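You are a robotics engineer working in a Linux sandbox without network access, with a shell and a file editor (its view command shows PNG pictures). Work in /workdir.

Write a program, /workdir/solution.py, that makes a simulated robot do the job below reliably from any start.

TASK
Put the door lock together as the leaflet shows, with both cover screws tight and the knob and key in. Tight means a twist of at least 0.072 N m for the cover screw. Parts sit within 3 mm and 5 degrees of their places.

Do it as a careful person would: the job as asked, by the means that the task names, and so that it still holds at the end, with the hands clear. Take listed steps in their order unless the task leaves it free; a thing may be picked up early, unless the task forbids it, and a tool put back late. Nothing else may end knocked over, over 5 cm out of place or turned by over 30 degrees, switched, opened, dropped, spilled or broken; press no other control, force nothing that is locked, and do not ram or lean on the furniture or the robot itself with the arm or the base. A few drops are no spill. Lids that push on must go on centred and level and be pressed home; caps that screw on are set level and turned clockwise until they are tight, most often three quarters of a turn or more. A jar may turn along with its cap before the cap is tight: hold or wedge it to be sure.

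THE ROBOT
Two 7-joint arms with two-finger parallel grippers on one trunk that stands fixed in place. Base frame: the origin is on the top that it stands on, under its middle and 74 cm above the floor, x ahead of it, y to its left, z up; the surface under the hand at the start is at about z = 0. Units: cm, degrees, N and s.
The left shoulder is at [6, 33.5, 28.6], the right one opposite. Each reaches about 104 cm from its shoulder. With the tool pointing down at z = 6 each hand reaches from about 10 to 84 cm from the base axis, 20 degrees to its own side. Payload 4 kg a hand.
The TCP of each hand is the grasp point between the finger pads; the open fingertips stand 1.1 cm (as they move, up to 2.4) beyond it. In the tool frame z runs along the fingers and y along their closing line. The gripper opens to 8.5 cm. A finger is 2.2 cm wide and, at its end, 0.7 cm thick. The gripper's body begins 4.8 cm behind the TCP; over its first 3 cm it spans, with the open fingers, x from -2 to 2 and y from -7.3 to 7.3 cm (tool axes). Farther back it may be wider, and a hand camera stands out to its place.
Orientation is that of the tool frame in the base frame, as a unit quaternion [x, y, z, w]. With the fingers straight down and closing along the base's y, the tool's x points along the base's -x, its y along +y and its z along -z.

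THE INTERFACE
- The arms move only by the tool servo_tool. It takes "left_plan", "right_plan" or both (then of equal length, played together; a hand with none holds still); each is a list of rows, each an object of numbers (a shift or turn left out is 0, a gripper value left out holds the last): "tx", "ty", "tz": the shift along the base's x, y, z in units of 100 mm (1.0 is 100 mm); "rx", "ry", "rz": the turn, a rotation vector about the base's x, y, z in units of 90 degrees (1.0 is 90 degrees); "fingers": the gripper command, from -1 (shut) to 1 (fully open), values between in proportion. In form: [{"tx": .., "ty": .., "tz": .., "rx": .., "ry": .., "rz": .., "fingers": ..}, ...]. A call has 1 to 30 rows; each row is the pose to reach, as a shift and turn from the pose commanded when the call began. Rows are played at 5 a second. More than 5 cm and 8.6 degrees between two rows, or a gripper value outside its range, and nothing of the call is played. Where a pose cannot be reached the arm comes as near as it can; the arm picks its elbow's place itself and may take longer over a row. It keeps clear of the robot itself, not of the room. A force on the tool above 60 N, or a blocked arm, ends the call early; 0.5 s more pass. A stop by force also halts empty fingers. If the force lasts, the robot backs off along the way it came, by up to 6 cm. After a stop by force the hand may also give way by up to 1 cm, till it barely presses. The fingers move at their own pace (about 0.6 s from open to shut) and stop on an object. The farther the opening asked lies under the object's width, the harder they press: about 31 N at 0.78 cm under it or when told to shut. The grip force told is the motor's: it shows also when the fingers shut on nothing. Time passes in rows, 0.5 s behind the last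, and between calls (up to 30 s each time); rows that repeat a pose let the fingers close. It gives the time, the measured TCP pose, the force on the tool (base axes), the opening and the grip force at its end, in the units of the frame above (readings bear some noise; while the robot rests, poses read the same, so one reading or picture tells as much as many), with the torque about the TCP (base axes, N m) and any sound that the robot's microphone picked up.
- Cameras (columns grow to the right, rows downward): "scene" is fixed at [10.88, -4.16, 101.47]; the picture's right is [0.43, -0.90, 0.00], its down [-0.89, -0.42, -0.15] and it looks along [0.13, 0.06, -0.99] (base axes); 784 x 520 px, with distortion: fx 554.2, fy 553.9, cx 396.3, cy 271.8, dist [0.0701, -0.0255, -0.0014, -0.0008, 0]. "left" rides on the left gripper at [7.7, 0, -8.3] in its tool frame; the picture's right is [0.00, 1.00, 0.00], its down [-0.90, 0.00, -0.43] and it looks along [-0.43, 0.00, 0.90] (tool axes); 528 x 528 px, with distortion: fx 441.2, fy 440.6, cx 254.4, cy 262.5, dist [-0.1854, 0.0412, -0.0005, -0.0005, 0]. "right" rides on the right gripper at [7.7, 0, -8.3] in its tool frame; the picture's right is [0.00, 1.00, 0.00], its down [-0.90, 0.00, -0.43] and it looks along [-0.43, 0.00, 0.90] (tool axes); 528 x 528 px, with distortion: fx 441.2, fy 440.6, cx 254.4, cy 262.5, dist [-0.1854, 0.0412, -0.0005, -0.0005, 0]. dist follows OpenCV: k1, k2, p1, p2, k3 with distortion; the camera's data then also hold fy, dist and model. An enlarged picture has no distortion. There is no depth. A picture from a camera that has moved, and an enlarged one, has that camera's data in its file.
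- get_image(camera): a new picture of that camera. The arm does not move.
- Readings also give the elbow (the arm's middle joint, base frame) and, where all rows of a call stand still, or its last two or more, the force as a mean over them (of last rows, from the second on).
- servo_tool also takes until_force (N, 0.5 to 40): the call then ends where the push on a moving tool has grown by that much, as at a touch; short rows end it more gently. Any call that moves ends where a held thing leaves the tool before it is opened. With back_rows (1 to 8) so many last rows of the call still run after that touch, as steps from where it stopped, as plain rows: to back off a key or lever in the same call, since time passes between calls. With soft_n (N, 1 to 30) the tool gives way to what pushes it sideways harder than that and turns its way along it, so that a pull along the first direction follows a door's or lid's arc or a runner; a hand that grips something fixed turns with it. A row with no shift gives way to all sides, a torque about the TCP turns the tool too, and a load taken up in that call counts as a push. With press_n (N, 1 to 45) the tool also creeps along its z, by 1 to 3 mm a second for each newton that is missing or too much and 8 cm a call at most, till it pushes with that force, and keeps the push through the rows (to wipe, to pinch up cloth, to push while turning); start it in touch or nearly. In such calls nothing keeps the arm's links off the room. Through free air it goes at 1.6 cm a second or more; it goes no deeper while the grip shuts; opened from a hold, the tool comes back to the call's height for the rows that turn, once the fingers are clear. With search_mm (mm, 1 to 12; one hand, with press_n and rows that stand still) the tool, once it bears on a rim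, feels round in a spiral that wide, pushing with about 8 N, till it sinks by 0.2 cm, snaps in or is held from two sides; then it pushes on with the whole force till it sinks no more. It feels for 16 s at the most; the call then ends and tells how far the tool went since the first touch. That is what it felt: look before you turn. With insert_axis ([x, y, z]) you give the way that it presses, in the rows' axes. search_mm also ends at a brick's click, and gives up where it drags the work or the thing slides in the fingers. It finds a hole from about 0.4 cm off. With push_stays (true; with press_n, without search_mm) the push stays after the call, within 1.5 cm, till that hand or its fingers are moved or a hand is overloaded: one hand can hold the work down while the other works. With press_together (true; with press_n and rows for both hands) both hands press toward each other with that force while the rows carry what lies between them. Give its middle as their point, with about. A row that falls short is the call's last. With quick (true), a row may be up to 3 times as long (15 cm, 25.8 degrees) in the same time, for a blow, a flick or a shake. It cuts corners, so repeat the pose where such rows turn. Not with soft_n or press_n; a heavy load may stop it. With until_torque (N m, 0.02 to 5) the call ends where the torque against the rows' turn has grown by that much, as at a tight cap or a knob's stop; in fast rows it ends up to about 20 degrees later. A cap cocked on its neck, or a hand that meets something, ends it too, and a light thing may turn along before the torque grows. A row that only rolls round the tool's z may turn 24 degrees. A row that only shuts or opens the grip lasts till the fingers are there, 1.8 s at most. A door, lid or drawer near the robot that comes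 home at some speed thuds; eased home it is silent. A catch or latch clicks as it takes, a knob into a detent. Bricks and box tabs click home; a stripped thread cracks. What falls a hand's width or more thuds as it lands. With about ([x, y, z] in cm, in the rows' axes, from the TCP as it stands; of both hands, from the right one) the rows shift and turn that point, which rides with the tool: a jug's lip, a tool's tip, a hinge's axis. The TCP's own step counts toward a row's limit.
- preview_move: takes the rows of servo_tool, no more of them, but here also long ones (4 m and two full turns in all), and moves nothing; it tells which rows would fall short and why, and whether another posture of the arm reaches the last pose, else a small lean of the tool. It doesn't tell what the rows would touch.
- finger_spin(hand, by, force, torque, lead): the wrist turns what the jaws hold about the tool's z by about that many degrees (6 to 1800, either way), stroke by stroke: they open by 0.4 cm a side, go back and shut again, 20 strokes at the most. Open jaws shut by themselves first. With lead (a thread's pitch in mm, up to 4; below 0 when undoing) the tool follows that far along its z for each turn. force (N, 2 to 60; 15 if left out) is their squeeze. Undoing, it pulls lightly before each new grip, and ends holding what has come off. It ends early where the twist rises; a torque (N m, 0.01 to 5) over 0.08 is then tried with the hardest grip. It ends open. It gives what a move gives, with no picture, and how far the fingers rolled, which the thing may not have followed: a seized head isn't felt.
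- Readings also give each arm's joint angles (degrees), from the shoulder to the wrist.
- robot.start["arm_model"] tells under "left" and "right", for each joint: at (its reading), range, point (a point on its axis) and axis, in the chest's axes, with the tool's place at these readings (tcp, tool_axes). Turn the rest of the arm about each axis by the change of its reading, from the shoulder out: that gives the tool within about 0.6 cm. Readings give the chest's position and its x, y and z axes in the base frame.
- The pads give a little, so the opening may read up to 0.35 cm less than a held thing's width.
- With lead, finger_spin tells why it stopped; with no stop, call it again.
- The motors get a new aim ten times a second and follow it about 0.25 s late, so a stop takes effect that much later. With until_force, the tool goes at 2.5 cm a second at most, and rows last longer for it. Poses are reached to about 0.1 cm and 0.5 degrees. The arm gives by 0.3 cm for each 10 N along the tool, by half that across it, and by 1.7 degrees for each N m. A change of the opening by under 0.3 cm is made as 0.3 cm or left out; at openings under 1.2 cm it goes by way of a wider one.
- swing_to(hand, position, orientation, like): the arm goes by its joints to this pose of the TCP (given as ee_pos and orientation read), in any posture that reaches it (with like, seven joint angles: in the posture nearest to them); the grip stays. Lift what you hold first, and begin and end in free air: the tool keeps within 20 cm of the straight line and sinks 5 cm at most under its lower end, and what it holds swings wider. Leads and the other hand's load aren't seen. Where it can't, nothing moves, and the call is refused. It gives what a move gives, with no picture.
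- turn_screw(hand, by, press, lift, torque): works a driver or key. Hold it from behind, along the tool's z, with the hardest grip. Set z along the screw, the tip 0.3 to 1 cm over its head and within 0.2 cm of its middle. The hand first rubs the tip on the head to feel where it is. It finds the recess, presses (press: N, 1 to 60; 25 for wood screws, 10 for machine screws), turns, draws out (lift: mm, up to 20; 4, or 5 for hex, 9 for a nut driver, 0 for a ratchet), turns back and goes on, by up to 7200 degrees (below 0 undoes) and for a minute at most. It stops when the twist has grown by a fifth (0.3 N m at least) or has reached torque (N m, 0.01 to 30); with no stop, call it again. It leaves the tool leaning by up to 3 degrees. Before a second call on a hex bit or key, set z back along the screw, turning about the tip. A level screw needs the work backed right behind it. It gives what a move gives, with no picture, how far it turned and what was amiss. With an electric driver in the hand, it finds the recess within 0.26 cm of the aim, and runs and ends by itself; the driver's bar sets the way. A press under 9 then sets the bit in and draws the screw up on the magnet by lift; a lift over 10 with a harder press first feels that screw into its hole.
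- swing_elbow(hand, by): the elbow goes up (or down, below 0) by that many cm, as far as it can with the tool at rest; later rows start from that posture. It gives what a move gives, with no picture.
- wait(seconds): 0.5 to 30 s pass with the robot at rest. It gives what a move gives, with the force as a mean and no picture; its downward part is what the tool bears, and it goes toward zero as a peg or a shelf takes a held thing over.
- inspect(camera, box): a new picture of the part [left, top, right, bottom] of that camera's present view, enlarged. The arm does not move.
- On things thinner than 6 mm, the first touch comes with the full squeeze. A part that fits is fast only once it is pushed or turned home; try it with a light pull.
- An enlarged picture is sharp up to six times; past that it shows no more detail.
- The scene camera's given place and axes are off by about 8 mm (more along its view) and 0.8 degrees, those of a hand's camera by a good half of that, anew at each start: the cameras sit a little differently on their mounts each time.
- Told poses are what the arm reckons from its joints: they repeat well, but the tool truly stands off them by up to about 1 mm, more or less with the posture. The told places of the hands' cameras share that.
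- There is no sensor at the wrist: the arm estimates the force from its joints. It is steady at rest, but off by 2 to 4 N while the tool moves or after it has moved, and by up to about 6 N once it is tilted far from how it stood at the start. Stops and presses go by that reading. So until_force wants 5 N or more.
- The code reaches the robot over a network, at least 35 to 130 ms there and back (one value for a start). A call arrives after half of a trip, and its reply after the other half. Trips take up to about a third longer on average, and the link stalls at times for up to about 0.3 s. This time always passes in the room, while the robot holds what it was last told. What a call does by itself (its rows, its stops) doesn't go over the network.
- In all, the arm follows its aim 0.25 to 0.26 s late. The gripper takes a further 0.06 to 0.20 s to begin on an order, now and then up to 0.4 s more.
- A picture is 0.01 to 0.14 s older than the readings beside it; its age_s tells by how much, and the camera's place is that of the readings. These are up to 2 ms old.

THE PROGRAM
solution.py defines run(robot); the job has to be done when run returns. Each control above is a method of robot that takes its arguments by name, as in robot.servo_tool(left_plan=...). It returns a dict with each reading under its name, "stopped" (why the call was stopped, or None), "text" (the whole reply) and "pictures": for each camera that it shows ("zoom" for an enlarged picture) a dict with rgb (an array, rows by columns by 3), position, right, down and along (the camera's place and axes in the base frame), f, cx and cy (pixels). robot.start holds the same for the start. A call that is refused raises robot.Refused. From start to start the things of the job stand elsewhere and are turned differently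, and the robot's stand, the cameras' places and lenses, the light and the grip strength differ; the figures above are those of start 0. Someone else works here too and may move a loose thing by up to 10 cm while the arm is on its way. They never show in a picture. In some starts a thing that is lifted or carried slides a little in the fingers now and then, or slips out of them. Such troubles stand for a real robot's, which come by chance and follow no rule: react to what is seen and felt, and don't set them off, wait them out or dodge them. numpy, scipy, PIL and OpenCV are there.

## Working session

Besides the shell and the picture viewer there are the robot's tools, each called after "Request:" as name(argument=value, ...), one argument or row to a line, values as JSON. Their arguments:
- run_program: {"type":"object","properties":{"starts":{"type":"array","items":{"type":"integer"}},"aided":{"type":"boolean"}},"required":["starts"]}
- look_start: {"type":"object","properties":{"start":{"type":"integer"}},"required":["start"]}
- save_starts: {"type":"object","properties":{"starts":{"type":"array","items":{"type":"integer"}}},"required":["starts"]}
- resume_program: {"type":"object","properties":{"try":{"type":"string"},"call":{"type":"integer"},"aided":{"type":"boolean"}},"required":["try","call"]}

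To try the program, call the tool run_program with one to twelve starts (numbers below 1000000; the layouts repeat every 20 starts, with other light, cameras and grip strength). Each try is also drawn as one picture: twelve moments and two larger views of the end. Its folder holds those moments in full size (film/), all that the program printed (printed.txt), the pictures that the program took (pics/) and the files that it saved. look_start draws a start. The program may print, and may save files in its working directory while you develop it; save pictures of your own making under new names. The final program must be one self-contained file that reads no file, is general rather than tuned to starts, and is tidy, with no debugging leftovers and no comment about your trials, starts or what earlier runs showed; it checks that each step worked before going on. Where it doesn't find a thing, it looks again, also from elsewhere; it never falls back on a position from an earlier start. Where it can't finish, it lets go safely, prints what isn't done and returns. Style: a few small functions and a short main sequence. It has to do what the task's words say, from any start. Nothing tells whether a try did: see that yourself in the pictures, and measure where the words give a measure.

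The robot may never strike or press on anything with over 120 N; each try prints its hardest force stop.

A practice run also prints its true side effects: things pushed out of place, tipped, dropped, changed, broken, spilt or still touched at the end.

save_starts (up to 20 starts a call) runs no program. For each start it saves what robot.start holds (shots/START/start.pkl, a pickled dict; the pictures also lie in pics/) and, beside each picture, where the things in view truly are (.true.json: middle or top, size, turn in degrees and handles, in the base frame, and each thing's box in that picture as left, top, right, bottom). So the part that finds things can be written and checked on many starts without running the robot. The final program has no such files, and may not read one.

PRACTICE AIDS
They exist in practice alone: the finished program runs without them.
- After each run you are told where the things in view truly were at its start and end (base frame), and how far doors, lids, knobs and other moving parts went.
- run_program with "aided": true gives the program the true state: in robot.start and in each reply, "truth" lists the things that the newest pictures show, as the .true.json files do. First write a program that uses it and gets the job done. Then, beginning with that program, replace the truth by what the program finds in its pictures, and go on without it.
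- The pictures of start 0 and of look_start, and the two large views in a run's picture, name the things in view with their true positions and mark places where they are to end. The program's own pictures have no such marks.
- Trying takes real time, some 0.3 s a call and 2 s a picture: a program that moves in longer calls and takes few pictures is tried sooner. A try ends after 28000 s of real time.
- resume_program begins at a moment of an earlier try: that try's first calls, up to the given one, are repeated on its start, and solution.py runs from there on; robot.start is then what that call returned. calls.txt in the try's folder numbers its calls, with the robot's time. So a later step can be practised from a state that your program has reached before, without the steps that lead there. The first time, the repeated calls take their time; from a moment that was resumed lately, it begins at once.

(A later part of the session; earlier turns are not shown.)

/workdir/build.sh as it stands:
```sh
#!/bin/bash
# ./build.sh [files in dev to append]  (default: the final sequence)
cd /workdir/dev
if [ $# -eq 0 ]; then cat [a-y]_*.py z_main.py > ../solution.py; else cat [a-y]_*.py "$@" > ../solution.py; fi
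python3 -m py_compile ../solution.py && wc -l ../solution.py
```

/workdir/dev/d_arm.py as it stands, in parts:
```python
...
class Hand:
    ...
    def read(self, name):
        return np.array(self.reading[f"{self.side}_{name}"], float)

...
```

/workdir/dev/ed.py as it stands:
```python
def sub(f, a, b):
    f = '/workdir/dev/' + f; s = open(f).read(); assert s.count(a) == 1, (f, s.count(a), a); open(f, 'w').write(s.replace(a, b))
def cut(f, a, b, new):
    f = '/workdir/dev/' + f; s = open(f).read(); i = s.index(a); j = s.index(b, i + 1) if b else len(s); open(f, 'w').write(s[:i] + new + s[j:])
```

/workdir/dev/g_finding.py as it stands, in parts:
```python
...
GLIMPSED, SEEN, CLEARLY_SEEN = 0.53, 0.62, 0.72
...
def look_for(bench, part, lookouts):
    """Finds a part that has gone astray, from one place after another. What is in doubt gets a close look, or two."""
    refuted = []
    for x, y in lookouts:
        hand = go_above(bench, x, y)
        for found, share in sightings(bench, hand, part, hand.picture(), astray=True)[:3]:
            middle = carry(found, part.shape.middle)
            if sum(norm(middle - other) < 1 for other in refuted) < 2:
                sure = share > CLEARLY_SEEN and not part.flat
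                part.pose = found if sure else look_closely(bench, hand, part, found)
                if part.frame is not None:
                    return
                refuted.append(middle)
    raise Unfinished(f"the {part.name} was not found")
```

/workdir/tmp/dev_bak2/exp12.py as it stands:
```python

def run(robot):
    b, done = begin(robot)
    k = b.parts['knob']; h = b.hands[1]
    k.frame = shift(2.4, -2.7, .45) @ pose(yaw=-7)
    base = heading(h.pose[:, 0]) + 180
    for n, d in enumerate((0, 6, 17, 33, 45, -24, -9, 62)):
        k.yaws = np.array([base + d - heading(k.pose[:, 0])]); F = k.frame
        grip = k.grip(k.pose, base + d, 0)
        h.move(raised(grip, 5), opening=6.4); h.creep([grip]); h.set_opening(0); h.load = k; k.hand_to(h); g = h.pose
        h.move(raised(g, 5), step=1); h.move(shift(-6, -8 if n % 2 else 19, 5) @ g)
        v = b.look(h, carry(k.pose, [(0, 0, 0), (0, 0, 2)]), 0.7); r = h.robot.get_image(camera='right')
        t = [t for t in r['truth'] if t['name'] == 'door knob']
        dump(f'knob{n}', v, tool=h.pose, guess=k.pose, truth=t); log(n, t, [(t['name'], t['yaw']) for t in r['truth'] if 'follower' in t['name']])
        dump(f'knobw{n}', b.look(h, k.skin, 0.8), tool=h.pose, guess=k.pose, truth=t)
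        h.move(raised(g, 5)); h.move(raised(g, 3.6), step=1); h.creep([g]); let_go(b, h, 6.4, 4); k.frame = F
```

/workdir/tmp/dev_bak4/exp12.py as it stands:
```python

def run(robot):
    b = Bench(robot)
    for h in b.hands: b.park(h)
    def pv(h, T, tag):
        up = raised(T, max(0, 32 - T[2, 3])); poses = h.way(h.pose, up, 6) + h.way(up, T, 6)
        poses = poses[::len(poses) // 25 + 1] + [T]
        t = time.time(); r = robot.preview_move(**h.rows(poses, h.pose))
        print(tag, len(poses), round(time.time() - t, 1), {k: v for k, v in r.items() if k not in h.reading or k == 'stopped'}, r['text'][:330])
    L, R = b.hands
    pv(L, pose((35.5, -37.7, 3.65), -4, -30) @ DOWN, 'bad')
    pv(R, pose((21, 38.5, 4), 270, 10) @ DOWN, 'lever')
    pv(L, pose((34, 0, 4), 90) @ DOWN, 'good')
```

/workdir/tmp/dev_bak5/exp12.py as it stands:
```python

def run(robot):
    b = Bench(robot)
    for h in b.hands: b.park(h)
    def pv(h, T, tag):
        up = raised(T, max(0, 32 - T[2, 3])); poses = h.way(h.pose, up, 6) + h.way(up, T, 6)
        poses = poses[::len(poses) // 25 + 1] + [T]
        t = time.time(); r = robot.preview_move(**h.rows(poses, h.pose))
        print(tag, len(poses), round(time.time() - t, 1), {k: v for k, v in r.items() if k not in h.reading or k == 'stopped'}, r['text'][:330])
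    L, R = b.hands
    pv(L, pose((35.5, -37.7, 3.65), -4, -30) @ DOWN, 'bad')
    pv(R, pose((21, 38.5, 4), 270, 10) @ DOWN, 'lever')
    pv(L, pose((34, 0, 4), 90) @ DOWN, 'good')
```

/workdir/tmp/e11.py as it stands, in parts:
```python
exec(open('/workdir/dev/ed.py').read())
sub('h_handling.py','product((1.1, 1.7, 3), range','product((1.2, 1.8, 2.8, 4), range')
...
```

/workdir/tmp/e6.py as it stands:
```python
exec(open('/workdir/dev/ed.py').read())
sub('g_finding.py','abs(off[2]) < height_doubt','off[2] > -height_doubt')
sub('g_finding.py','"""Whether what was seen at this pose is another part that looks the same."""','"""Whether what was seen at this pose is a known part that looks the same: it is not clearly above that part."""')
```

View /workdir/tmp/m.png

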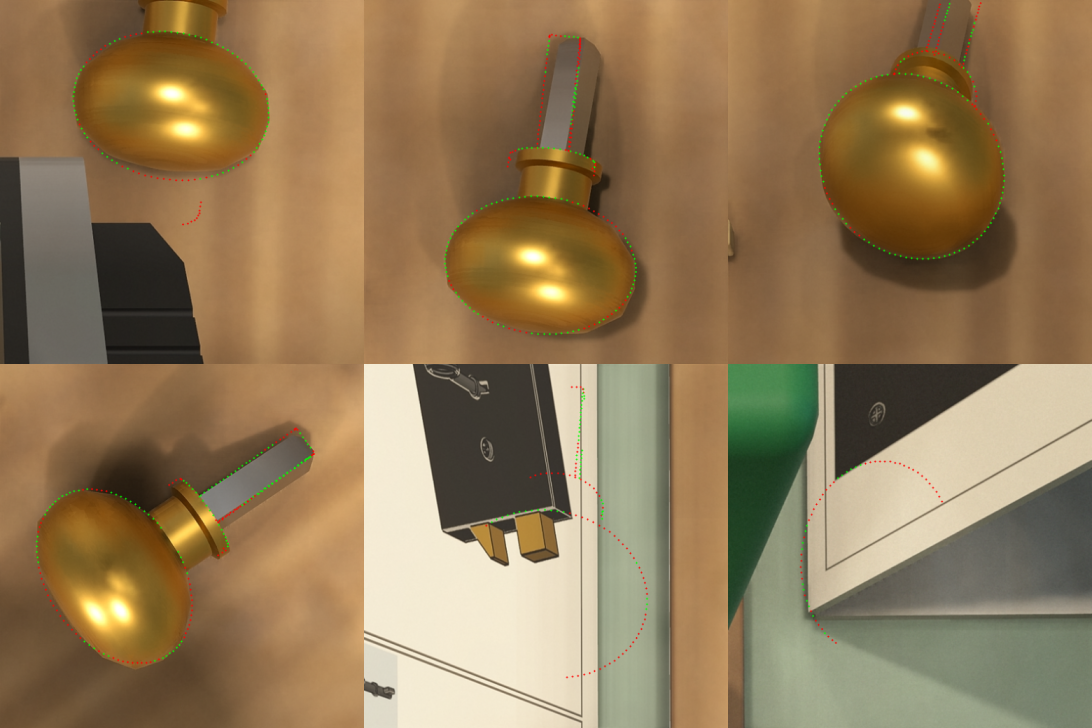

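```bash
cd /workdir && python3 - <<'E'
exec(open('/workdir/dev/ed.py').read())
sub('g_finding.py','sure = share > CLEARLY_SEEN and not part.flat\n','sure = share > CLEARLY_SEEN and not part.flat and part.name != "knob"\n')
E
cat dev/exp15.py dev/exp11.py dev/debug.py; grep -n "=====\|DROP\|ropped" runs/048_start45/printed.txt | tail -12 | cut -c1-160; ls runs/048_start45/*.pkl; sed -n 583,592p runs/048_start45/calls.txt | cut -c1-150
```

```text
"""dev only: go on with a part of unknown place; env file part.txt = name, x, y (case frame) of where to look first"""
def run(robot):
    b, done = begin(robot)
    name, x, y = open('/workdir/part.txt').read().strip().split(',')
    for t in b.things:
        if t.name[:5] == 'lever' and t.frame is not None and t.frame[1, 3] < 1: t.frame = t.seat
    part = b.parts[name]; part.frame = None
    Counter.n = int(open('/workdir/call.txt').read())
    try:
        look_for(b, part, places_around(b, carry(b.case.pose, (float(x), float(y), 0))))
        fit(b, part); save(b, name.replace(' ', '')); print('done')
    except (Unfinished, Dropped) as e:
        print('unfinished', repr(e)); log('unfinished', 'x', repr(e))

def run(robot):
    b, done = begin(robot)
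    steps = [(n.replace(' ', ''), f) for n, f in job(b)]
    if done: steps = steps[[n for n, _ in steps].index(done) + 1:]
    try:
        for n, f in steps:
            f(); save(b, n)
        print('all done')
    except (Unfinished, Dropped) as e:
        print('unfinished', n, repr(e)); log('unfinished', n, repr(e)); return
    for h in b.hands: b.park(h)

import pickle, time, os, sys, traceback
np.set_printoptions(suppress=True, linewidth=200)
LOG = open('log.txt','a', buffering=1)
PREVIEW_UNCOUNTED = 0
class Counter:
    n = 0; t = 0
    def __init__(s, r): s._r = r; s.start = r.start; s.Refused = r.Refused
    def __getattr__(s, k):
        f = getattr(s._r, k)
        def g(**a):
            Counter.n += 1
            try: r = f(**a)
            except s.Refused as e: log('  REFUSED', k, str(e)[:150]); raise
            if k == 'preview_move':
                if 'short' in r['text']: log('  PREVIEW', r['text'][:170])
                Counter.n -= PREVIEW_UNCOUNTED; return r
            Counter.t = r.get('t', Counter.t); Counter.last = r
            if r.get('stopped'): log('  STOP', k, str(r['stopped'])[:90])
            return r
        return g
def log(*a): print(f'[{Counter.n}]', *a, file=LOG)
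def six(F): return ' '.join(f'{v:.2f}' for v in as_six(F)[:3]) + ' | ' + ' '.join(f'{v:.1f}' for v in as_six(F)[3:])
def dump(name, v, **more):
    pickle.dump(dict(mount=v.mount, pic=v.picture, **more), open(name+'.pkl','wb'))
def _wrap(owner, name, after):
    old = owner[name] if isinstance(owner, dict) else getattr(owner, name)
    def new(*a, **k):
        r = old(*a, **k); after(r, *a, **k); return r
    if isinstance(owner, dict): owner[name] = new
    else: setattr(owner, name, new)
def _moved(h, T, what):
    e = as_six(inv(T)@h.pose); d = int(np.abs(h.read('joint angles')-h.posture(h.pose)).max())
    if norm(e[:3]) > .25 or norm(e[3:]) > 1 or d > 45: log(what, h.side[0], np.round(T[:3,3],1), 'err %.2f %.1f'%(norm(e[:3]),norm(e[3:])), h.read('joint angles').round().astype(int), 'drift', d)
G = globals(); B = [None]; FITS = []
_wrap(Bench, 'travel', lambda r, b, h, T, *a, **k: _moved(h, T, 'travel'))
def _refined(r, shape, view, frame, *a, **k): FITS.append((shape, [view], frame, r))
_wrap(G, 'refine', _refined)
def _keep(tag):
    if not os.path.isdir('fits'): os.mkdir('fits')
    names = {id(t.shape): t.name for t in B[0].things}; by = {}
    for shape, views, start, (F, s) in FITS:
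        for v in views:
            d = by.setdefault(id(v), dict(mount=v.mount, pic=v.picture, fits=[], screens=[(names.get(id(a), 'fingers'), p, m) for a, p, m in v.screens], opening=[h.opening for h in B[0].hands], case=B[0].case.pose, w=min(B[0].hands, key=lambda h: norm(h.pose[:3, 3] - v.told[:3, 3])).opening))
            d['fits'].append((names.get(id(shape)), start, F, s))
    for i, d in enumerate(by.values()):
        pic = dict(d['pic']); pic['png'] = cv2.imencode('.png', pic.pop('rgb'))[1]; d['pic'] = pic
        pickle.dump(d, open(f'fits/{Counter.n:03d}_{tag}{i}.pkl', 'wb'))
    S = [s for *_, (F, s) in FITS]; FITS.clear()
    return ' '.join(f'{s:.2f}' for s in S) if len(S) < 3 else f'{S[0]:.2f} ({len(S)}: {max(S):.2f}) {S[-1]:.2f}'
def _examined(r, b, h, part, guess, *a, **k):
    FITS[:] = [f for f in FITS if f[0] is part.shape]; sh = _keep('ex'); r, q = r
    log('examine', part.name, h.side[0], sh, six(inv(b.case.pose) @ (guess if r is None else r)), 'NO' if r is None else '%.2f' % q)
_wrap(G, 'examine', _examined)
_old_measure = measure
def measure(b, h, *a, **k):
    FITS.clear(); c0, f0 = b.case.pose, h.load.frame; part = h.load
    r = _old_measure(b, h, *a, **k)
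    log('measure', _keep('me'), 'hand', six(inv(f0) @ part.frame), ' off', six(inv(b.case.pose @ part.seat) @ part.pose), 'w %.2f' % h.opening)
    return r
_wrap(G, 'next_move', lambda r, b, part: log('PLAN', part.name, six(inv(b.case.pose) @ part.pose), '->', *((r.goal[:2, 3].round(1), r.hand.side, 'hold', [id(x) for x in part.holds].index(id(r.hold)), np.round([r.yaw, r.lean, r.opening, r.cost], 1)) if r else ['NONE'])))
_wrap(G, 'next_drag', lambda r, b, part: log('DRAG', *((six(r.goal), r.hand.side, r.hold.pinch, r.hold.inset, np.round([r.yaw, r.lean, r.opening, r.cost], 1)) if r else ['NONE'])))
_wrap(G, 'pick', lambda r, b, part, *a: log('pick', r, 'w', [round(h.opening, 2) for h in b.hands]))
_old_open = Hand.set_opening
def _open(h, w):
    _old_open(h, w)
    if w == 0: log('shut', h.opening, h.read('grasp_force'))
Hand.set_opening = _open
_old_creep = Hand.creep
def _creep(h, T, *a, **k):
    s = h.pose; r = _old_creep(h, T, *a, **k); d = B[0].case.pose[:3, :3].T @ (h.pose - T[-1])[:3, 3]
    log('creep %.2f' % (s - T[-1])[2, 3], r, 'left', d.round(2), 'F', h.read('ft_force')); return r
Hand.creep = _creep
_old_feel = Hand.feel_in
def _feel(h):
    s = h.pose; _old_feel(h); log('feel went', (h.pose - s)[:3, 3].round(2), 'F', h.read('ft_force'))
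Hand.feel_in = _feel
_wrap(Hand, 'run_driver', lambda r, h: log('driver', r, h.reading['stopped'], h.reading.get('heard')))
_old_fallen = find_fallen
def find_fallen(b, h):
    log('DROPPED', h.load.name, six(inv(b.case.pose) @ h.load.pose), 'w', h.opening, h.reading.get('heard')); return _old_fallen(b, h)
_old_register = register
def register(b, h):
    FITS.clear(); c0 = b.case.pose; r = _old_register(b, h); log(' reg', _keep('rg'), six(inv(c0) @ b.case.pose)); return r
def save(b, tag):
    st = dict(n=Counter.n, start=START[0], mounts=[(h.mount, h.board_pose) for h in b.hands], landmark=b.landmark.name, loads=[h.load and h.load.name for h in b.hands],
              things={t.name: (t.frame, getattr(t.holder, 'name', getattr(t.holder, 'side', None))) for t in b.things}, reading={k: v for k, v in Counter.last.items() if k != 'pictures'})
    pickle.dump(st, open(f'state_{tag}.pkl', 'wb')); log('=====', tag, 't', Counter.t); FITS.clear()
START = [None]
def begin(robot):
    """A bench, from the saved state named in /workdir/resume.txt when this is a resumed try."""
    r = Counter(robot); name = open('/workdir/resume.txt').read().strip() if robot.start['t'] > 0 else None
    if not name:
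        START[0] = robot.start; B[0] = Bench(r); return B[0], None
    st = pickle.load(open(name, 'rb')); r.start = START[0] = st['start']; b = B[0] = Bench(r); Counter.n = st['n']; Counter.last = st['reading']
    by = {**{t.name: t for t in b.things}, **{h.side: h for h in b.hands}, None: None}
    for h, m, l in zip(b.hands, st['mounts'], st['loads']): (h.mount, h.board_pose), h.load, h.reading = m, by[l], {**st['reading'], **robot.start}
    st['things'].setdefault('leaflet', st['things']['board'])
    for t in b.things: t.frame, t.holder = st['things'][t.name][0], by[st['things'][t.name][1]]
    if b.case.holder is None: b.case.hand_to(b.board)
    b.landmark = by[st['landmark']]
    return b, name.split('state_')[1][:-4]
runs/048_start45/state_cover.pkl
runs/048_start45/state_deadbolt.pkl
runs/048_start45/state_findingtheparts.pkl
runs/048_start45/state_follower.pkl
runs/048_start45/state_latch.pkl
runs/048_start45/state_lever1.pkl
runs/048_start45/state_lever2.pkl
runs/048_start45/state_lever3.pkl
runs/048_start45/state_screw1.pkl
runs/048_start45/state_screw2.pkl
runs/048_start45/state_tightening.pkl
583 898.8 s servo_tool
584 899.2 s preview_move
585 902.7 s servo_tool
586 904.1 s servo_tool
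587 905.4 s servo_tool
588 908.0 s servo_tool
589 913.7 s swing_to
590 913.8 s preview_move
591 915.3 s servo_tool
592 919.3 s swing_to
```

```bash
cd /workdir && grep -n "=====\|DROP" runs/048_start45/log.txt | tail -4 | cut -c1-160; grep -A8 "DROPPED knob" runs/048_start45/log.txt | head -12 | cut -c1-160; cat dev/exp12.py
```

```text
204:[352] ===== screw1 t 502.7
376:[529] ===== screw2 t 779.0
406:[574] ===== tightening t 881.9
414:[585] DROPPED knob -0.00 14.03 3.96 | 0.0 0.1 0.1 w 0.0 None
[585] DROPPED knob -0.00 14.03 3.96 | 0.0 0.1 0.1 w 0.0 None
[596] examine knob l 0.14 (4: 0.24) 0.19 13.50 -4.25 0.21 | 0.1 0.0 0.3 NO
[597] examine knob l 0.47 (4: 0.56) 0.55 0.57 12.54 0.32 | -52.1 56.8 73.2 NO
[598] examine knob l 0.23 (4: 0.34) 0.34 20.24 15.46 -0.69 | -52.1 56.8 73.2 NO
[599] examine knob l 0.26 (4: 0.32) 0.32 20.32 4.53 -0.71 | -52.1 56.8 73.2 NO
[600] examine knob l 0.06 (4: 0.30) 0.29 -0.59 23.65 0.34 | 54.9 55.3 -76.9 NO
[601] examine knob l 0.17 (4: 0.33) 0.30 3.95 30.77 1.15 | -52.1 56.8 73.2 NO
[602] examine knob l 0.19 (4: 0.26) 0.23 22.47 22.80 0.26 | 96.5 13.9 -135.4 NO
[603] examine knob l 0.27 (4: 0.27) 0.24 6.06 1.11 2.72 | 58.0 53.4 -81.3 NO
import random
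DROPS = {}
_old_bring = Bench.bring
def _bring(b, h, T):
    """dev only: the first carry of a chosen part ends with opened fingers"""
    share = DROPS.pop(h.load.name, None)
    if share is None or h.hold.rough: return _old_bring(b, h, T)
    if share < 1:
        if not h.can_follow(route := b.route(h, T)): return _old_bring(b, h, T)
        h.play(route[:max(2, int(share * len(route)))])
    else: _old_bring(b, h, T)
    log('LETTING FALL', h.load.name, six(inv(b.case.pose) @ h.load.pose))
    h.play([h.pose], h.opening + 1.2)
Bench.bring = _bring
def run(robot):
    b, done = begin(robot)
    rng = random.Random(int(abs(robot.start['left_ee_pos'][0]) * 1000) + int(open('/workdir/seed.txt').read()))
    for n in open('/workdir/drops.txt').read().strip().split(','):
        n, p = n.split(':')
        if rng.random() < float(p): DROPS[n] = 1 if rng.random() < .6 else rng.uniform(.3, .8)
    steps = [(n.replace(' ', ''), f) for n, f in job(b)]
    if done: steps = steps[[n for n, _ in steps].index(done) + 1:]
    last = open('/workdir/last.txt').read().strip()
    try:
        for n, f in steps:
            f(); save(b, n)
            if n == last: break
        print('done')
    except (Unfinished, Dropped) as e:
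        print('unfinished', n, repr(e)); log('unfinished', n, repr(e)); return
    for h in b.hands: b.park(h)
```

```bash
cd /workdir && echo /workdir/runs/048_start45/state_tightening.pkl > resume.txt && echo 591 > call.txt && echo "knob,0,14" > part.txt && ./build.sh debug.py exp15.py && ls runs | tail -3
```

```text
2045 ../solution.py
048_start45
048_start47
048_start48
```

Request:
resume_program(
  try="048_start45",
  call=591,
)

```text
start 45: the program ran to its end; ended at 962 s after 38 calls; force stops 0; side effects: none; picture: runs/049_start45/film.png
truly, at the start (base frame, cm): dead bolt middle [14.1, -8.7, 0.9], turned -175.0 degrees; lock lever middle [26.0, 26.2, 2.0], turned -90.0 degrees; lock lever middle [32.2, 26.2, 2.0], turned -90.0 degrees; lock lever middle [38.4, 26.2, 2.0], turned -90.0 degrees; latch follower middle [51.4, 12.1, 2.2], turned -148.0 degrees; spring latch middle [46.1, 12.6, 1.9], turned 95.0 degrees; lock cover middle [28.0, -26.0, 2.9], turned -90.0 degrees; door knob middle [49.0, -18.8, 4.8], turned 97.0 degrees; door key middle [47.7, -2.5, 4.8], turned -90.0 degrees; cover screw middle [48.7, -23.2, 1.3], turned -14.0 degrees; cover screw middle [38.9, -29.3, 1.3], turned -79.0 degrees; electric cross screwdriver middle [46.9, -31.5, 16.9], turned -90.0 degrees; way bar (green end pushed in: it drives in; red: o middle [46.4, -31.5, 11.8], slid to 0.5 (shut -0.5, open 0.5); electric cross screwdriver shaft middle [47.0, -31.5, 6.5], turned to -0.0 degrees (shut 0.0, open 360.0); tool block middle [47.0, -31.5, 4.5], turned -90.0 degrees; cross screwdriver middle [34.0, -41.5, 2.5], turned 0.0 degrees
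truly, at the end (base frame, cm): dead bolt middle [31.6, -2.4, 2.3], turned -91.0 degrees; spring latch middle [36.4, -4.3, 2.3], turned -91.0 degrees; lock cover middle [34.0, -6.5, 4.0], turned -91.0 degrees; door knob middle [36.3, -9.2, 5.1], turned 90.0 degrees; door key middle [47.7, -2.5, 4.8], turned -90.0 degrees; cover screw middle [30.9, -12.2, 2.8], turned 149.0 degrees; cover screw middle [34.1, -2.0, 2.8], turned -119.0 degrees; lock case middle [34.0, -6.5, 2.5], turned -91.0 degrees; lock work board middle [36.5, -6.5, 2.3], turned -90.0 degrees; electric cross screwdriver middle [47.0, -31.4, 16.9], turned -90.0 degrees; way bar (green end pushed in: it drives in; red: o middle [46.5, -31.4, 11.9], slid to 0.5 (shut -0.5, open 0.5); tool block middle [46.9, -31.5, 4.5], turned -90.0 degrees; lock leaflet middle [64.0, -4.7, 13.3], turned -90.0 degrees; cross screwdriver middle [34.0, -41.5, 2.5], turned 0.0 degrees; orange gym shorts middle [49.5, -64.1, 4.1], its own corners (two of the hem, then the upper outer ends) [[53.2, -66.3, 0.6], [52.4, -58.1, 0.6], [52.0, -56.6, 3.2], [60.6, -65.2, 1.9]], the middle of its top edge [50.9, -57.1, 7.6], 17% lying open; washing tub middle [48.5, -62.5, 5.0], turned -90.0 degrees
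truly, parts that move: way bar (green end pushed in: it drives in; red: o slides from -5 (shut) to 5 (open) mm: 5 at the start, 5 to 5 on the way, 5 at the end; electric cross screwdriver shaft turns from 0 (shut) to 360 (open) degrees: -0 at the start, -4626.6 to 0.1 on the way, -4626.6 at the end
done
```

```bash
cd /workdir && ./build.sh debug.py exp11.py && cp -r dev tmp/dev_bak8
```

```text
2044 ../solution.py
```

Request:
run_program(
  starts=[66,69,70,71,72,73,74,75],
)

```text
start 66: the program ran to its end; ended at 769 s after 500 calls; force stops 0; side effects: none; picture: runs/050_start66/film.png
truly, at the start (base frame, cm): dead bolt middle [21.5, 12.3, 1.9], turned 177.0 degrees; lock lever middle [26.0, 26.2, 2.0], turned -90.0 degrees; lock lever middle [32.2, 26.2, 2.0], turned -90.0 degrees; lock lever middle [38.4, 26.2, 2.0], turned -90.0 degrees; latch follower middle [38.6, 17.0, 2.2], turned -39.0 degrees; spring latch middle [47.2, 14.2, 1.9], turned -73.0 degrees; lock cover middle [28.0, -26.0, 2.9], turned -90.0 degrees; door knob middle [45.5, -15.6, 4.8], turned -5.0 degrees; door key middle [47.7, -2.5, 4.8], turned -90.0 degrees; cover screw middle [48.5, -22.8, 1.3], turned -79.0 degrees; cover screw middle [51.7, -0.6, 1.3], turned 41.0 degrees; electric cross screwdriver middle [46.9, -31.5, 16.9], turned -90.0 degrees; way bar (green end pushed in: it drives in; red: o middle [46.4, -31.5, 11.8], slid to 0.5 (shut -0.5, open 0.5); electric cross screwdriver shaft middle [47.0, -31.5, 6.5], turned to -0.0 degrees (shut 0.0, open 360.0); tool block middle [47.0, -31.5, 4.5], turned -90.0 degrees; lock case middle [34.0, -6.5, 2.5], turned -90.0 degrees
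truly, at the end (base frame, cm): dead bolt middle [31.7, -2.4, 2.3], turned -91.0 degrees; lock lever middle [31.6, -4.7, 2.6], turned -91.0 degrees; latch follower middle [36.4, -9.3, 2.3], turned -97.0 degrees; spring latch middle [36.4, -4.3, 2.3], turned -91.0 degrees; lock cover middle [34.0, -6.5, 4.0], turned -91.0 degrees; door knob middle [36.4, -9.2, 5.2], turned -10.0 degrees; door key middle [34.4, -4.7, 4.7], turned -92.0 degrees; cover screw middle [34.1, -2.0, 2.8], turned -154.0 degrees; orange gym shorts middle [49.5, -64.1, 4.1], its own corners (two of the hem, then the upper outer ends) [[53.2, -66.3, 0.6], [52.4, -58.1, 0.6], [52.0, -56.6, 3.2], [60.6, -65.2, 1.9]], the middle of its top edge [50.9, -57.1, 7.6], 17% lying open; washing tub middle [48.5, -62.5, 5.0], turned -90.0 degrees; cross screwdriver middle [34.0, -41.5, 2.5], turned 0.0 degrees; electric cross screwdriver middle [46.8, -31.5, 16.9], turned -90.0 degrees; way bar (green end pushed in: it drives in; red: o middle [46.3, -31.5, 11.8], slid to 0.5 (shut -0.5, open 0.5)
truly, parts that move: way bar (green end pushed in: it drives in; red: o slides from -5 (shut) to 5 (open) mm: 5 at the start, 5 to 5 on the way, 5 at the end; electric cross screwdriver shaft turns from 0 (shut) to 360 (open) degrees: -0 at the start, -4675.7 to 0.1 on the way, -4675.7 at the end
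all done

start 69: the program ran to its end; ended at 809 s after 491 calls; force stops 0; side effects: none; picture: runs/050_start69/film.png
truly, at the start (base frame, cm): dead bolt middle [24.9, 27.6, 1.9], turned 152.0 degrees; lock lever middle [21.0, 36.2, 2.0], turned -90.0 degrees; lock lever middle [27.2, 36.2, 2.0], turned -90.0 degrees; lock lever middle [33.4, 36.2, 2.0], turned -90.0 degrees; latch follower middle [36.9, 44.8, 2.2], turned 0.0 degrees; spring latch middle [46.1, 30.8, 1.8], turned 178.0 degrees; lock cover middle [23.0, -16.0, 2.9], turned -90.0 degrees; door knob middle [44.3, -6.8, 4.8], turned -153.0 degrees; door key middle [42.7, 7.5, 4.8], turned -90.0 degrees; cover screw middle [37.6, 3.2, 1.3], turned -45.0 degrees; cover screw middle [33.3, -18.1, 1.3], turned -165.0 degrees; electric cross screwdriver middle [41.9, -21.5, 16.9], turned -90.0 degrees; lock case middle [29.0, 3.5, 2.5], turned -90.0 degrees; lock work board middle [31.5, 3.5, 2.3], turned -90.0 degrees; lock leaflet middle [59.1, 5.1, 13.3], turned -90.0 degrees; way bar (green end pushed in: it drives in; red: o middle [41.4, -21.5, 11.8], slid to 0.5 (shut -0.5, open 0.5)
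truly, at the end (base frame, cm): dead bolt middle [26.7, 7.7, 2.3], turned -91.0 degrees; lock lever middle [26.6, 5.2, 2.6], turned -91.0 degrees; spring latch middle [31.4, 5.7, 2.3], turned -91.0 degrees; lock cover middle [29.0, 3.6, 4.0], turned -92.0 degrees; door knob middle [31.4, 0.8, 5.2], turned 178.0 degrees; door key middle [29.4, 5.4, 4.7], turned -91.0 degrees; cover screw middle [29.1, 8.0, 2.8], turned 63.0 degrees; cover screw middle [25.9, -2.2, 2.8], turned 127.0 degrees; orange gym shorts middle [44.5, -54.1, 4.1], its own corners (two of the hem, then the upper outer ends) [[48.2, -56.3, 0.6], [47.4, -48.1, 0.6], [47.0, -46.6, 3.2], [55.6, -55.2, 1.9]], the middle of its top edge [45.9, -47.1, 7.6], 17% lying open; washing tub middle [43.5, -52.5, 5.0], turned -90.0 degrees; cross screwdriver middle [29.0, -31.5, 2.5], turned 0.0 degrees
truly, parts that move: way bar (green end pushed in: it drives in; red: o slides from -5 (shut) to 5 (open) mm: 5 at the start, 5 to 5 on the way, 5 at the end; electric cross screwdriver shaft turns from 0 (shut) to 360 (open) degrees: -0 at the start, -4648.5 to -0 on the way, -4648.5 at the end
all done

start 70: the program ran to its end; ended at 1069 s after 589 calls; force stops 0; side effects: none; picture: runs/050_start70/film.png
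truly, at the start (base frame, cm): dead bolt middle [23.2, -0.5, 1.9], turned 91.0 degrees; lock lever middle [26.0, 21.2, 2.0], turned -90.0 degrees; lock lever middle [32.2, 21.2, 2.0], turned -90.0 degrees; lock lever middle [38.4, 21.2, 2.0], turned -90.0 degrees; latch follower middle [40.0, 28.8, 2.2], turned -150.0 degrees; spring latch middle [51.3, 16.5, 1.9], turned -37.0 degrees; lock cover middle [28.0, -31.0, 2.9], turned -90.0 degrees; door knob middle [45.0, -26.6, 4.8], turned 92.0 degrees; door key middle [47.7, -7.5, 4.8], turned -90.0 degrees; cover screw middle [40.3, -32.5, 1.3], turned -132.0 degrees; cover screw middle [40.6, -37.3, 1.3], turned -60.0 degrees; electric cross screwdriver middle [46.9, -36.5, 16.9], turned -90.0 degrees; way bar (green end pushed in: it drives in; red: o middle [46.4, -36.5, 11.8], slid to 0.5 (shut -0.5, open 0.5); electric cross screwdriver shaft middle [47.0, -36.5, 6.5], turned to -0.0 degrees (shut 0.0, open 360.0); tool block middle [47.0, -36.5, 4.5], turned -90.0 degrees; lock case middle [34.0, -11.5, 2.5], turned -90.0 degrees
truly, at the end (base frame, cm): dead bolt middle [31.7, -7.3, 2.3], turned -91.0 degrees; spring latch middle [36.4, -9.3, 2.3], turned -91.0 degrees; lock cover middle [34.0, -11.5, 4.0], turned -91.0 degrees; door knob middle [36.3, -14.2, 5.2], turned 89.0 degrees; door key middle [34.3, -9.7, 4.7], turned -92.0 degrees; cover screw middle [30.9, -17.2, 2.8], turned -78.0 degrees; cover screw middle [34.1, -7.0, 2.8], turned -18.0 degrees; cross screwdriver middle [34.0, -46.5, 2.5], turned 0.0 degrees; washing tub middle [48.5, -67.5, 5.0], turned -90.0 degrees; orange gym shorts middle [49.5, -69.1, 4.1], its own corners (two of the hem, then the upper outer ends) [[53.2,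 -71.3, 0.6], [52.4, -63.1, 0.6], [52.0, -61.6, 3.2], [60.6, -70.2, 1.9]], the middle of its top edge [50.9, -62.1, 7.6], 17% lying open; electric cross screwdriver middle [46.8, -36.4, 16.9], turned -90.0 degrees; way bar (green end pushed in: it drives in; red: o middle [46.4, -36.4, 11.8], slid to 0.5 (shut -0.5, open 0.5); electric cross screwdriver shaft middle [46.9, -36.4, 6.5], turned to -4584.5 degrees (shut 0.0, open 360.0); tool block middle [47.0, -36.5, 4.5], turned -90.0 degrees
truly, parts that move: way bar (green end pushed in: it drives in; red: o slides from -5 (shut) to 5 (open) mm: 5 at the start, 5 to 5 on the way, 5 at the end; electric cross screwdriver shaft turns from 0 (shut) to 360 (open) degrees: -0 at the start, -4584.5 to 0.1 on the way, -4584.5 at the end
all done

start 71: the program ran to its end; ended at 886 s after 603 calls; force stops 0; side effects: none; picture: runs/050_start71/film.png
truly, at the start (base frame, cm): dead bolt middle [22.6, 19.3, 1.9], turned -160.0 degrees; lock lever middle [26.0, 31.2, 2.0], turned -90.0 degrees; lock lever middle [32.2, 31.2, 2.0], turned -90.0 degrees; lock lever middle [38.4, 31.2, 2.0], turned -90.0 degrees; latch follower middle [47.2, 35.7, 2.2], turned 37.0 degrees; spring latch middle [44.3, 22.8, 1.9], turned -157.0 degrees; lock cover middle [28.0, -21.0, 2.9], turned -90.0 degrees; door knob middle [47.5, -6.0, 5.1], turned -90.0 degrees; door key middle [47.7, 2.5, 4.8], turned -90.0 degrees; cover screw middle [51.5, -11.3, 1.3], turned -62.0 degrees; cover screw middle [35.3, 10.2, 1.3], turned -52.0 degrees; electric cross screwdriver middle [46.9, -26.5, 16.9], turned -90.0 degrees; lock case middle [34.0, -1.5, 2.5], turned -90.0 degrees; way bar (green end pushed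 in: it drives in; red: o middle [46.4, -26.5, 11.8], slid to 0.5 (shut -0.5, open 0.5); lock work board middle [36.5, -1.5, 2.3], turned -90.0 degrees; electric cross screwdriver shaft middle [47.0, -26.5, 6.5], turned to -0.0 degrees (shut 0.0, open 360.0)
truly, at the end (base frame, cm): dead bolt middle [31.7, 2.6, 2.3], turned -91.0 degrees; lock lever middle [31.6, 0.1, 2.6], turned -91.0 degrees; spring latch middle [36.4, 0.7, 2.3], turned -91.0 degrees; lock cover middle [34.1, -1.6, 4.0], turned -91.0 degrees; door knob middle [36.3, -4.3, 5.2], turned -90.0 degrees; door key middle [34.4, 0.2, 4.7], turned -90.0 degrees; cover screw middle [30.9, -7.3, 2.8], turned 50.0 degrees; cover screw middle [34.1, 3.0, 2.8], turned 51.0 degrees; orange gym shorts middle [49.5, -59.1, 4.1], its own corners (two of the hem, then the upper outer ends) [[53.2, -61.3, 0.6], [52.4, -53.1, 0.6], [52.0, -51.6, 3.2], [60.6, -60.2, 1.9]], the middle of its top edge [50.9, -52.1, 7.6], 17% lying open; washing tub middle [48.5, -57.5, 5.0], turned -90.0 degrees; cross screwdriver middle [34.0, -36.5, 2.5], turned 0.0 degrees
truly, parts that move: way bar (green end pushed in: it drives in; red: o slides from -5 (shut) to 5 (open) mm: 5 at the start, 5 to 5 on the way, 5 at the end; electric cross screwdriver shaft turns from 0 (shut) to 360 (open) degrees: -0 at the start, -4654.4 to -0 on the way, -4654.4 at the end
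all done

start 72: the program ran to its end; ended at 1621 s after 1075 calls; force stops 0; side effects: none; picture: runs/050_start72/film.png
truly, at the start (base frame, cm): dead bolt middle [20.5, 9.0, 1.9], turned 161.0 degrees; lock lever middle [26.0, 16.2, 2.0], turned -90.0 degrees; lock lever middle [32.2, 16.2, 2.0], turned -90.0 degrees; lock lever middle [38.4, 16.2, 2.0], turned -90.0 degrees; latch follower middle [50.5, 5.0, 2.2], turned -179.0 degrees; spring latch middle [50.2, 15.7, 1.9], turned -110.0 degrees; lock cover middle [28.0, -36.0, 2.9], turned -90.0 degrees; door knob middle [46.4, -27.7, 4.8], turned -14.0 degrees; door key middle [47.7, -12.5, 4.8], turned -90.0 degrees; cover screw middle [43.0, -3.8, 1.3], turned 38.0 degrees; cover screw middle [50.4, -33.8, 1.3], turned 13.0 degrees; electric cross screwdriver middle [46.9, -41.5, 16.9], turned -90.0 degrees; way bar (green end pushed in: it drives in; red: o middle [46.4, -41.5, 11.8], slid to 0.5 (shut -0.5, open 0.5); electric cross screwdriver shaft middle [47.0, -41.5, 6.5], turned to -0.0 degrees (shut 0.0, open 360.0); tool block middle [47.0, -41.5, 4.5], turned -90.0 degrees; lock leaflet middle [63.7, -16.5, 13.3], turned -90.0 degrees
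truly, at the end (base frame, cm): dead bolt middle [31.5, -12.5, 3.0], turned -90.0 degrees; spring latch middle [36.3, -14.2, 2.6], turned -90.0 degrees; lock cover middle [34.0, -16.6, 4.5], turned -90.0 degrees; door knob middle [36.6, -19.2, 5.4], turned -3.0 degrees; door key middle [28.0, -2.9, 1.4], turned -53.0 degrees; cover screw middle [33.9, -12.0, 3.4], turned -155.0 degrees; cover screw middle [30.9, -22.3, 3.7], turned -120.0 degrees; lock case middle [33.9, -16.5, 3.0], turned -90.0 degrees; lock work board middle [36.5, -16.5, 2.3], turned -90.0 degrees; cross screwdriver middle [34.0, -51.5, 2.5], turned 0.0 degrees; electric cross screwdriver middle [46.8, -41.4, 16.9], turned -90.0 degrees; lock leaflet middle [63.7, -16.5, 13.3], turned -90.0 degrees; way bar (green end pushed in: it drives in; red: o middle [46.3, -41.4, 11.8], slid to 0.5 (shut -0.5, open 0.5); washing tub middle [48.5, -72.5, 5.0], turned -90.0 degrees; orange gym shorts middle [49.5, -74.1, 4.1], its own corners (two of the hem, then the upper outer ends) [[53.2, -76.3, 0.6], [52.4, -68.1, 0.6], [52.0, -66.6, 3.2], [60.6, -75.2, 1.9]], the middle of its top edge [50.9, -67.1, 7.6], 17% lying open; tool block middle [46.9, -41.5, 4.5], turned -90.0 degrees
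truly, parts that move: way bar (green end pushed in: it drives in; red: o slides from -5 (shut) to 5 (open) mm: 5 at the start, 5 to 5 on the way, 5 at the end; electric cross screwdriver shaft turns from 0 (shut) to 360 (open) degrees: -0 at the start, -4655 to 0.1 on the way, -4655 at the end
unfinished key Unfinished('the key could not be fitted')

start 73: the program ran to its end; ended at 990 s after 552 calls; force stops 0; side effects: none; picture: runs/050_start73/film.png
truly, at the start (base frame, cm): dead bolt middle [14.1, 11.6, 1.3], turned -92.0 degrees; lock lever middle [21.0, 31.2, 2.0], turned -90.0 degrees; lock lever middle [27.2, 31.2, 2.0], turned -90.0 degrees; lock lever middle [33.4, 31.2, 2.0], turned -90.0 degrees; latch follower middle [28.9, 21.9, 2.2], turned 171.0 degrees; spring latch middle [27.8, 37.1, 1.9], turned 179.0 degrees; lock cover middle [23.0, -21.0, 2.9], turned -90.0 degrees; door knob middle [40.9, -10.3, 4.8], turned -47.0 degrees; door key middle [42.7, 2.5, 4.8], turned -90.0 degrees; cover screw middle [36.1, -25.3, 1.3], turned 79.0 degrees; cover screw middle [44.1, -19.2, 1.3], turned -9.0 degrees; electric cross screwdriver middle [41.9, -26.5, 16.9], turned -90.0 degrees; way bar (green end pushed in: it drives in; red: o middle [41.4, -26.5, 11.8], slid to 0.5 (shut -0.5, open 0.5); electric cross screwdriver shaft middle [42.0, -26.5, 6.5], turned to -0.0 degrees (shut 0.0, open 360.0); tool block middle [42.0, -26.5, 4.5], turned -90.0 degrees; lock leaflet middle [59.0, -1.4, 13.3], turned -90.0 degrees
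truly, at the end (base frame, cm): dead bolt middle [26.7, 2.7, 2.3], turned -91.0 degrees; lock lever middle [26.6, 0.2, 2.6], turned -91.0 degrees; spring latch middle [31.4, 0.7, 2.3], turned -92.0 degrees; lock cover middle [29.0, -1.5, 4.0], turned -92.0 degrees; door knob middle [31.4, -4.2, 5.2], turned -1.0 degrees; door key middle [29.3, 0.4, 4.7], turned -92.0 degrees; cover screw middle [25.9, -7.2, 2.8], turned 54.0 degrees; cover screw middle [29.1, 3.0, 2.8], turned 47.0 degrees; orange gym shorts middle [44.5, -59.1, 4.1], its own corners (two of the hem, then the upper outer ends) [[48.2, -61.3, 0.6], [47.4, -53.1, 0.6], [47.0, -51.6, 3.2], [55.6, -60.2, 1.9]], the middle of its top edge [45.9, -52.1, 7.6], 17% lying open; washing tub middle [43.5, -57.5, 5.0], turned -90.0 degrees; cross screwdriver middle [29.0, -36.5, 2.5], turned 0.0 degrees; electric cross screwdriver middle [41.7, -26.4, 16.9], turned -90.0 degrees
truly, parts that move: way bar (green end pushed in: it drives in; red: o slides from -5 (shut) to 5 (open) mm: 5 at the start, 5 to 5 on the way, 5 at the end; electric cross screwdriver shaft turns from 0 (shut) to 360 (open) degrees: -0 at the start, -4757.1 to -0 on the way, -4757.1 at the end
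all done

start 74: the program ran to its end; ended at 957 s after 556 calls; force stops 0; side effects: none; picture: runs/050_start74/film.png
truly, at the start (base frame, cm): dead bolt middle [19.0, 1.3, 1.6], turned 66.0 degrees; lock lever middle [26.0, 16.2, 2.0], turned -90.0 degrees; lock lever middle [32.2, 16.2, 2.0], turned -90.0 degrees; lock lever middle [38.4, 16.2, 2.0], turned -90.0 degrees; latch follower middle [34.8, 7.3, 2.2], turned -46.0 degrees; spring latch middle [47.5, 3.5, 1.9], turned -90.0 degrees; lock cover middle [28.0, -36.0, 2.9], turned -90.0 degrees; door knob middle [46.7, -25.8, 4.8], turned 77.0 degrees; door key middle [47.7, -12.5, 4.8], turned -90.0 degrees; cover screw middle [51.6, -15.0, 1.3], turned 2.0 degrees; cover screw middle [53.2, -4.7, 0.3], turned 35.0 degrees; electric cross screwdriver middle [46.9, -41.5, 16.9], turned -90.0 degrees; way bar (green end pushed in: it drives in; red: o middle [46.4, -41.5, 11.8], slid to 0.5 (shut -0.5, open 0.5); tool block middle [47.0, -41.5, 4.5], turned -90.0 degrees; lock leaflet middle [64.3, -19.4, 13.3], turned -90.0 degrees; lock case middle [34.0, -16.5, 2.5], turned -90.0 degrees
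truly, at the end (base frame, cm): dead bolt middle [31.7, -12.4, 2.3], turned -91.0 degrees; lock lever middle [31.6, -14.9, 2.6], turned -91.0 degrees; lock lever middle [31.6, -14.8, 2.3], turned -91.0 degrees; lock lever middle [31.6, -14.8, 2.0], turned -91.0 degrees; latch follower middle [36.4, -19.3, 2.3], turned -92.0 degrees; spring latch middle [36.4, -14.2, 2.3], turned -91.0 degrees; lock cover middle [34.1, -16.6, 4.0], turned -91.0 degrees; door knob middle [36.4, -19.3, 5.2], turned 88.0 degrees; door key middle [34.4, -14.7, 4.7], turned -91.0 degrees; cover screw middle [30.9, -22.2, 2.8], turned -64.0 degrees; cover screw middle [34.1, -12.0, 2.8], turned -115.0 degrees; cross screwdriver middle [34.0, -51.5, 2.5], turned 0.0 degrees; electric cross screwdriver middle [46.6, -41.6, 16.9], turned -90.0 degrees; way bar (green end pushed in: it drives in; red: o middle [46.3, -41.6, 11.8], slid to 0.5 (shut -0.5, open 0.5); washing tub middle [48.5, -72.5, 5.0], turned -90.0 degrees; orange gym shorts middle [49.5, -74.1, 4.1], its own corners (two of the hem, then the upper outer ends) [[53.2, -76.3, 0.6], [52.4, -68.1, 0.6], [52.0, -66.6, 3.2], [60.6, -75.2, 1.9]], the middle of its top edge [50.9, -67.1, 7.6], 17% lying open
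truly, parts that move: way bar (green end pushed in: it drives in; red: o slides from -5 (shut) to 5 (open) mm: 5 at the start, 5 to 5 on the way, 5 at the end; electric cross screwdriver shaft turns from 0 (shut) to 360 (open) degrees: -0 at the start, -4570.3 to -0 on the way, -4570.3 at the end
all done

start 75: the program ran to its end; ended at 670 s after 444 calls; force stops 0; side effects: none; picture: runs/050_start75/film.png
truly, at the start (base frame, cm): dead bolt middle [23.7, 14.0, 1.9], turned 13.0 degrees; lock lever middle [26.0, 26.2, 2.0], turned -90.0 degrees; lock lever middle [32.2, 26.2, 2.0], turned -90.0 degrees; lock lever middle [38.4, 26.2, 2.0], turned -90.0 degrees; latch follower middle [32.8, 33.8, 2.2], turned -109.0 degrees; spring latch middle [38.2, 15.2, 1.9], turned 88.0 degrees; lock cover middle [28.0, -26.0, 2.9], turned -90.0 degrees; door knob middle [49.5, -19.7, 4.8], turned -108.0 degrees; door key middle [47.7, -2.5, 4.8], turned -90.0 degrees; cover screw middle [36.3, -23.9, 1.3], turned 24.0 degrees; cover screw middle [36.6, 6.2, 1.3], turned 53.0 degrees; lock case middle [34.0, -6.5, 2.5], turned -90.0 degrees; lock work board middle [36.5, -6.5, 2.3], turned -90.0 degrees; electric cross screwdriver middle [46.9, -31.5, 16.9], turned -90.0 degrees; way bar (green end pushed in: it drives in; red: o middle [46.4, -31.5, 11.8], slid to 0.5 (shut -0.5, open 0.5); lock leaflet middle [63.7, -6.5, 13.3], turned -90.0 degrees
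truly, at the end (base frame, cm): dead bolt middle [31.7, -2.4, 2.3], turned -91.0 degrees; lock lever middle [31.6, -4.8, 2.6], turned -91.0 degrees; lock lever middle [31.7, -4.9, 2.3], turned -91.0 degrees; lock lever middle [31.7, -4.9, 2.0], turned -91.0 degrees; latch follower middle [36.4, -9.3, 2.3], turned -92.0 degrees; spring latch middle [36.5, -4.3, 2.3], turned -91.0 degrees; lock cover middle [34.0, -6.5, 4.0], turned -91.0 degrees; door knob middle [36.3, -9.3, 5.2], turned -92.0 degrees; door key middle [34.4, -4.7, 4.7], turned -93.0 degrees; cover screw middle [30.9, -12.2, 2.8], turned -91.0 degrees; cover screw middle [34.1, -2.0, 2.8], turned -16.0 degrees; orange gym shorts middle [49.5, -64.1, 4.1], its own corners (two of the hem, then the upper outer ends) [[53.2, -66.3, 0.6], [52.4, -58.1, 0.6], [52.0, -56.6, 3.2], [60.6, -65.2, 1.9]], the middle of its top edge [50.9, -57.1, 7.6], 17% lying open; washing tub middle [48.5, -62.5, 5.0], turned -90.0 degrees; cross screwdriver middle [34.0, -41.5, 2.5], turned 0.0 degrees; electric cross screwdriver middle [46.8, -31.5, 16.9], turned -90.0 degrees; way bar (green end pushed in: it drives in; red: o middle [46.3, -31.5, 11.8], slid to 0.5 (shut -0.5, open 0.5)
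truly, parts that move: way bar (green end pushed in: it drives in; red: o slides from -5 (shut) to 5 (open) mm: 5 at the start, 5 to 5 on the way, 5 at the end; electric cross screwdriver shaft turns from 0 (shut) to 360 (open) degrees: -0 at the start, -4597.1 to -0 on the way, -4597.1 at the end
all done
```

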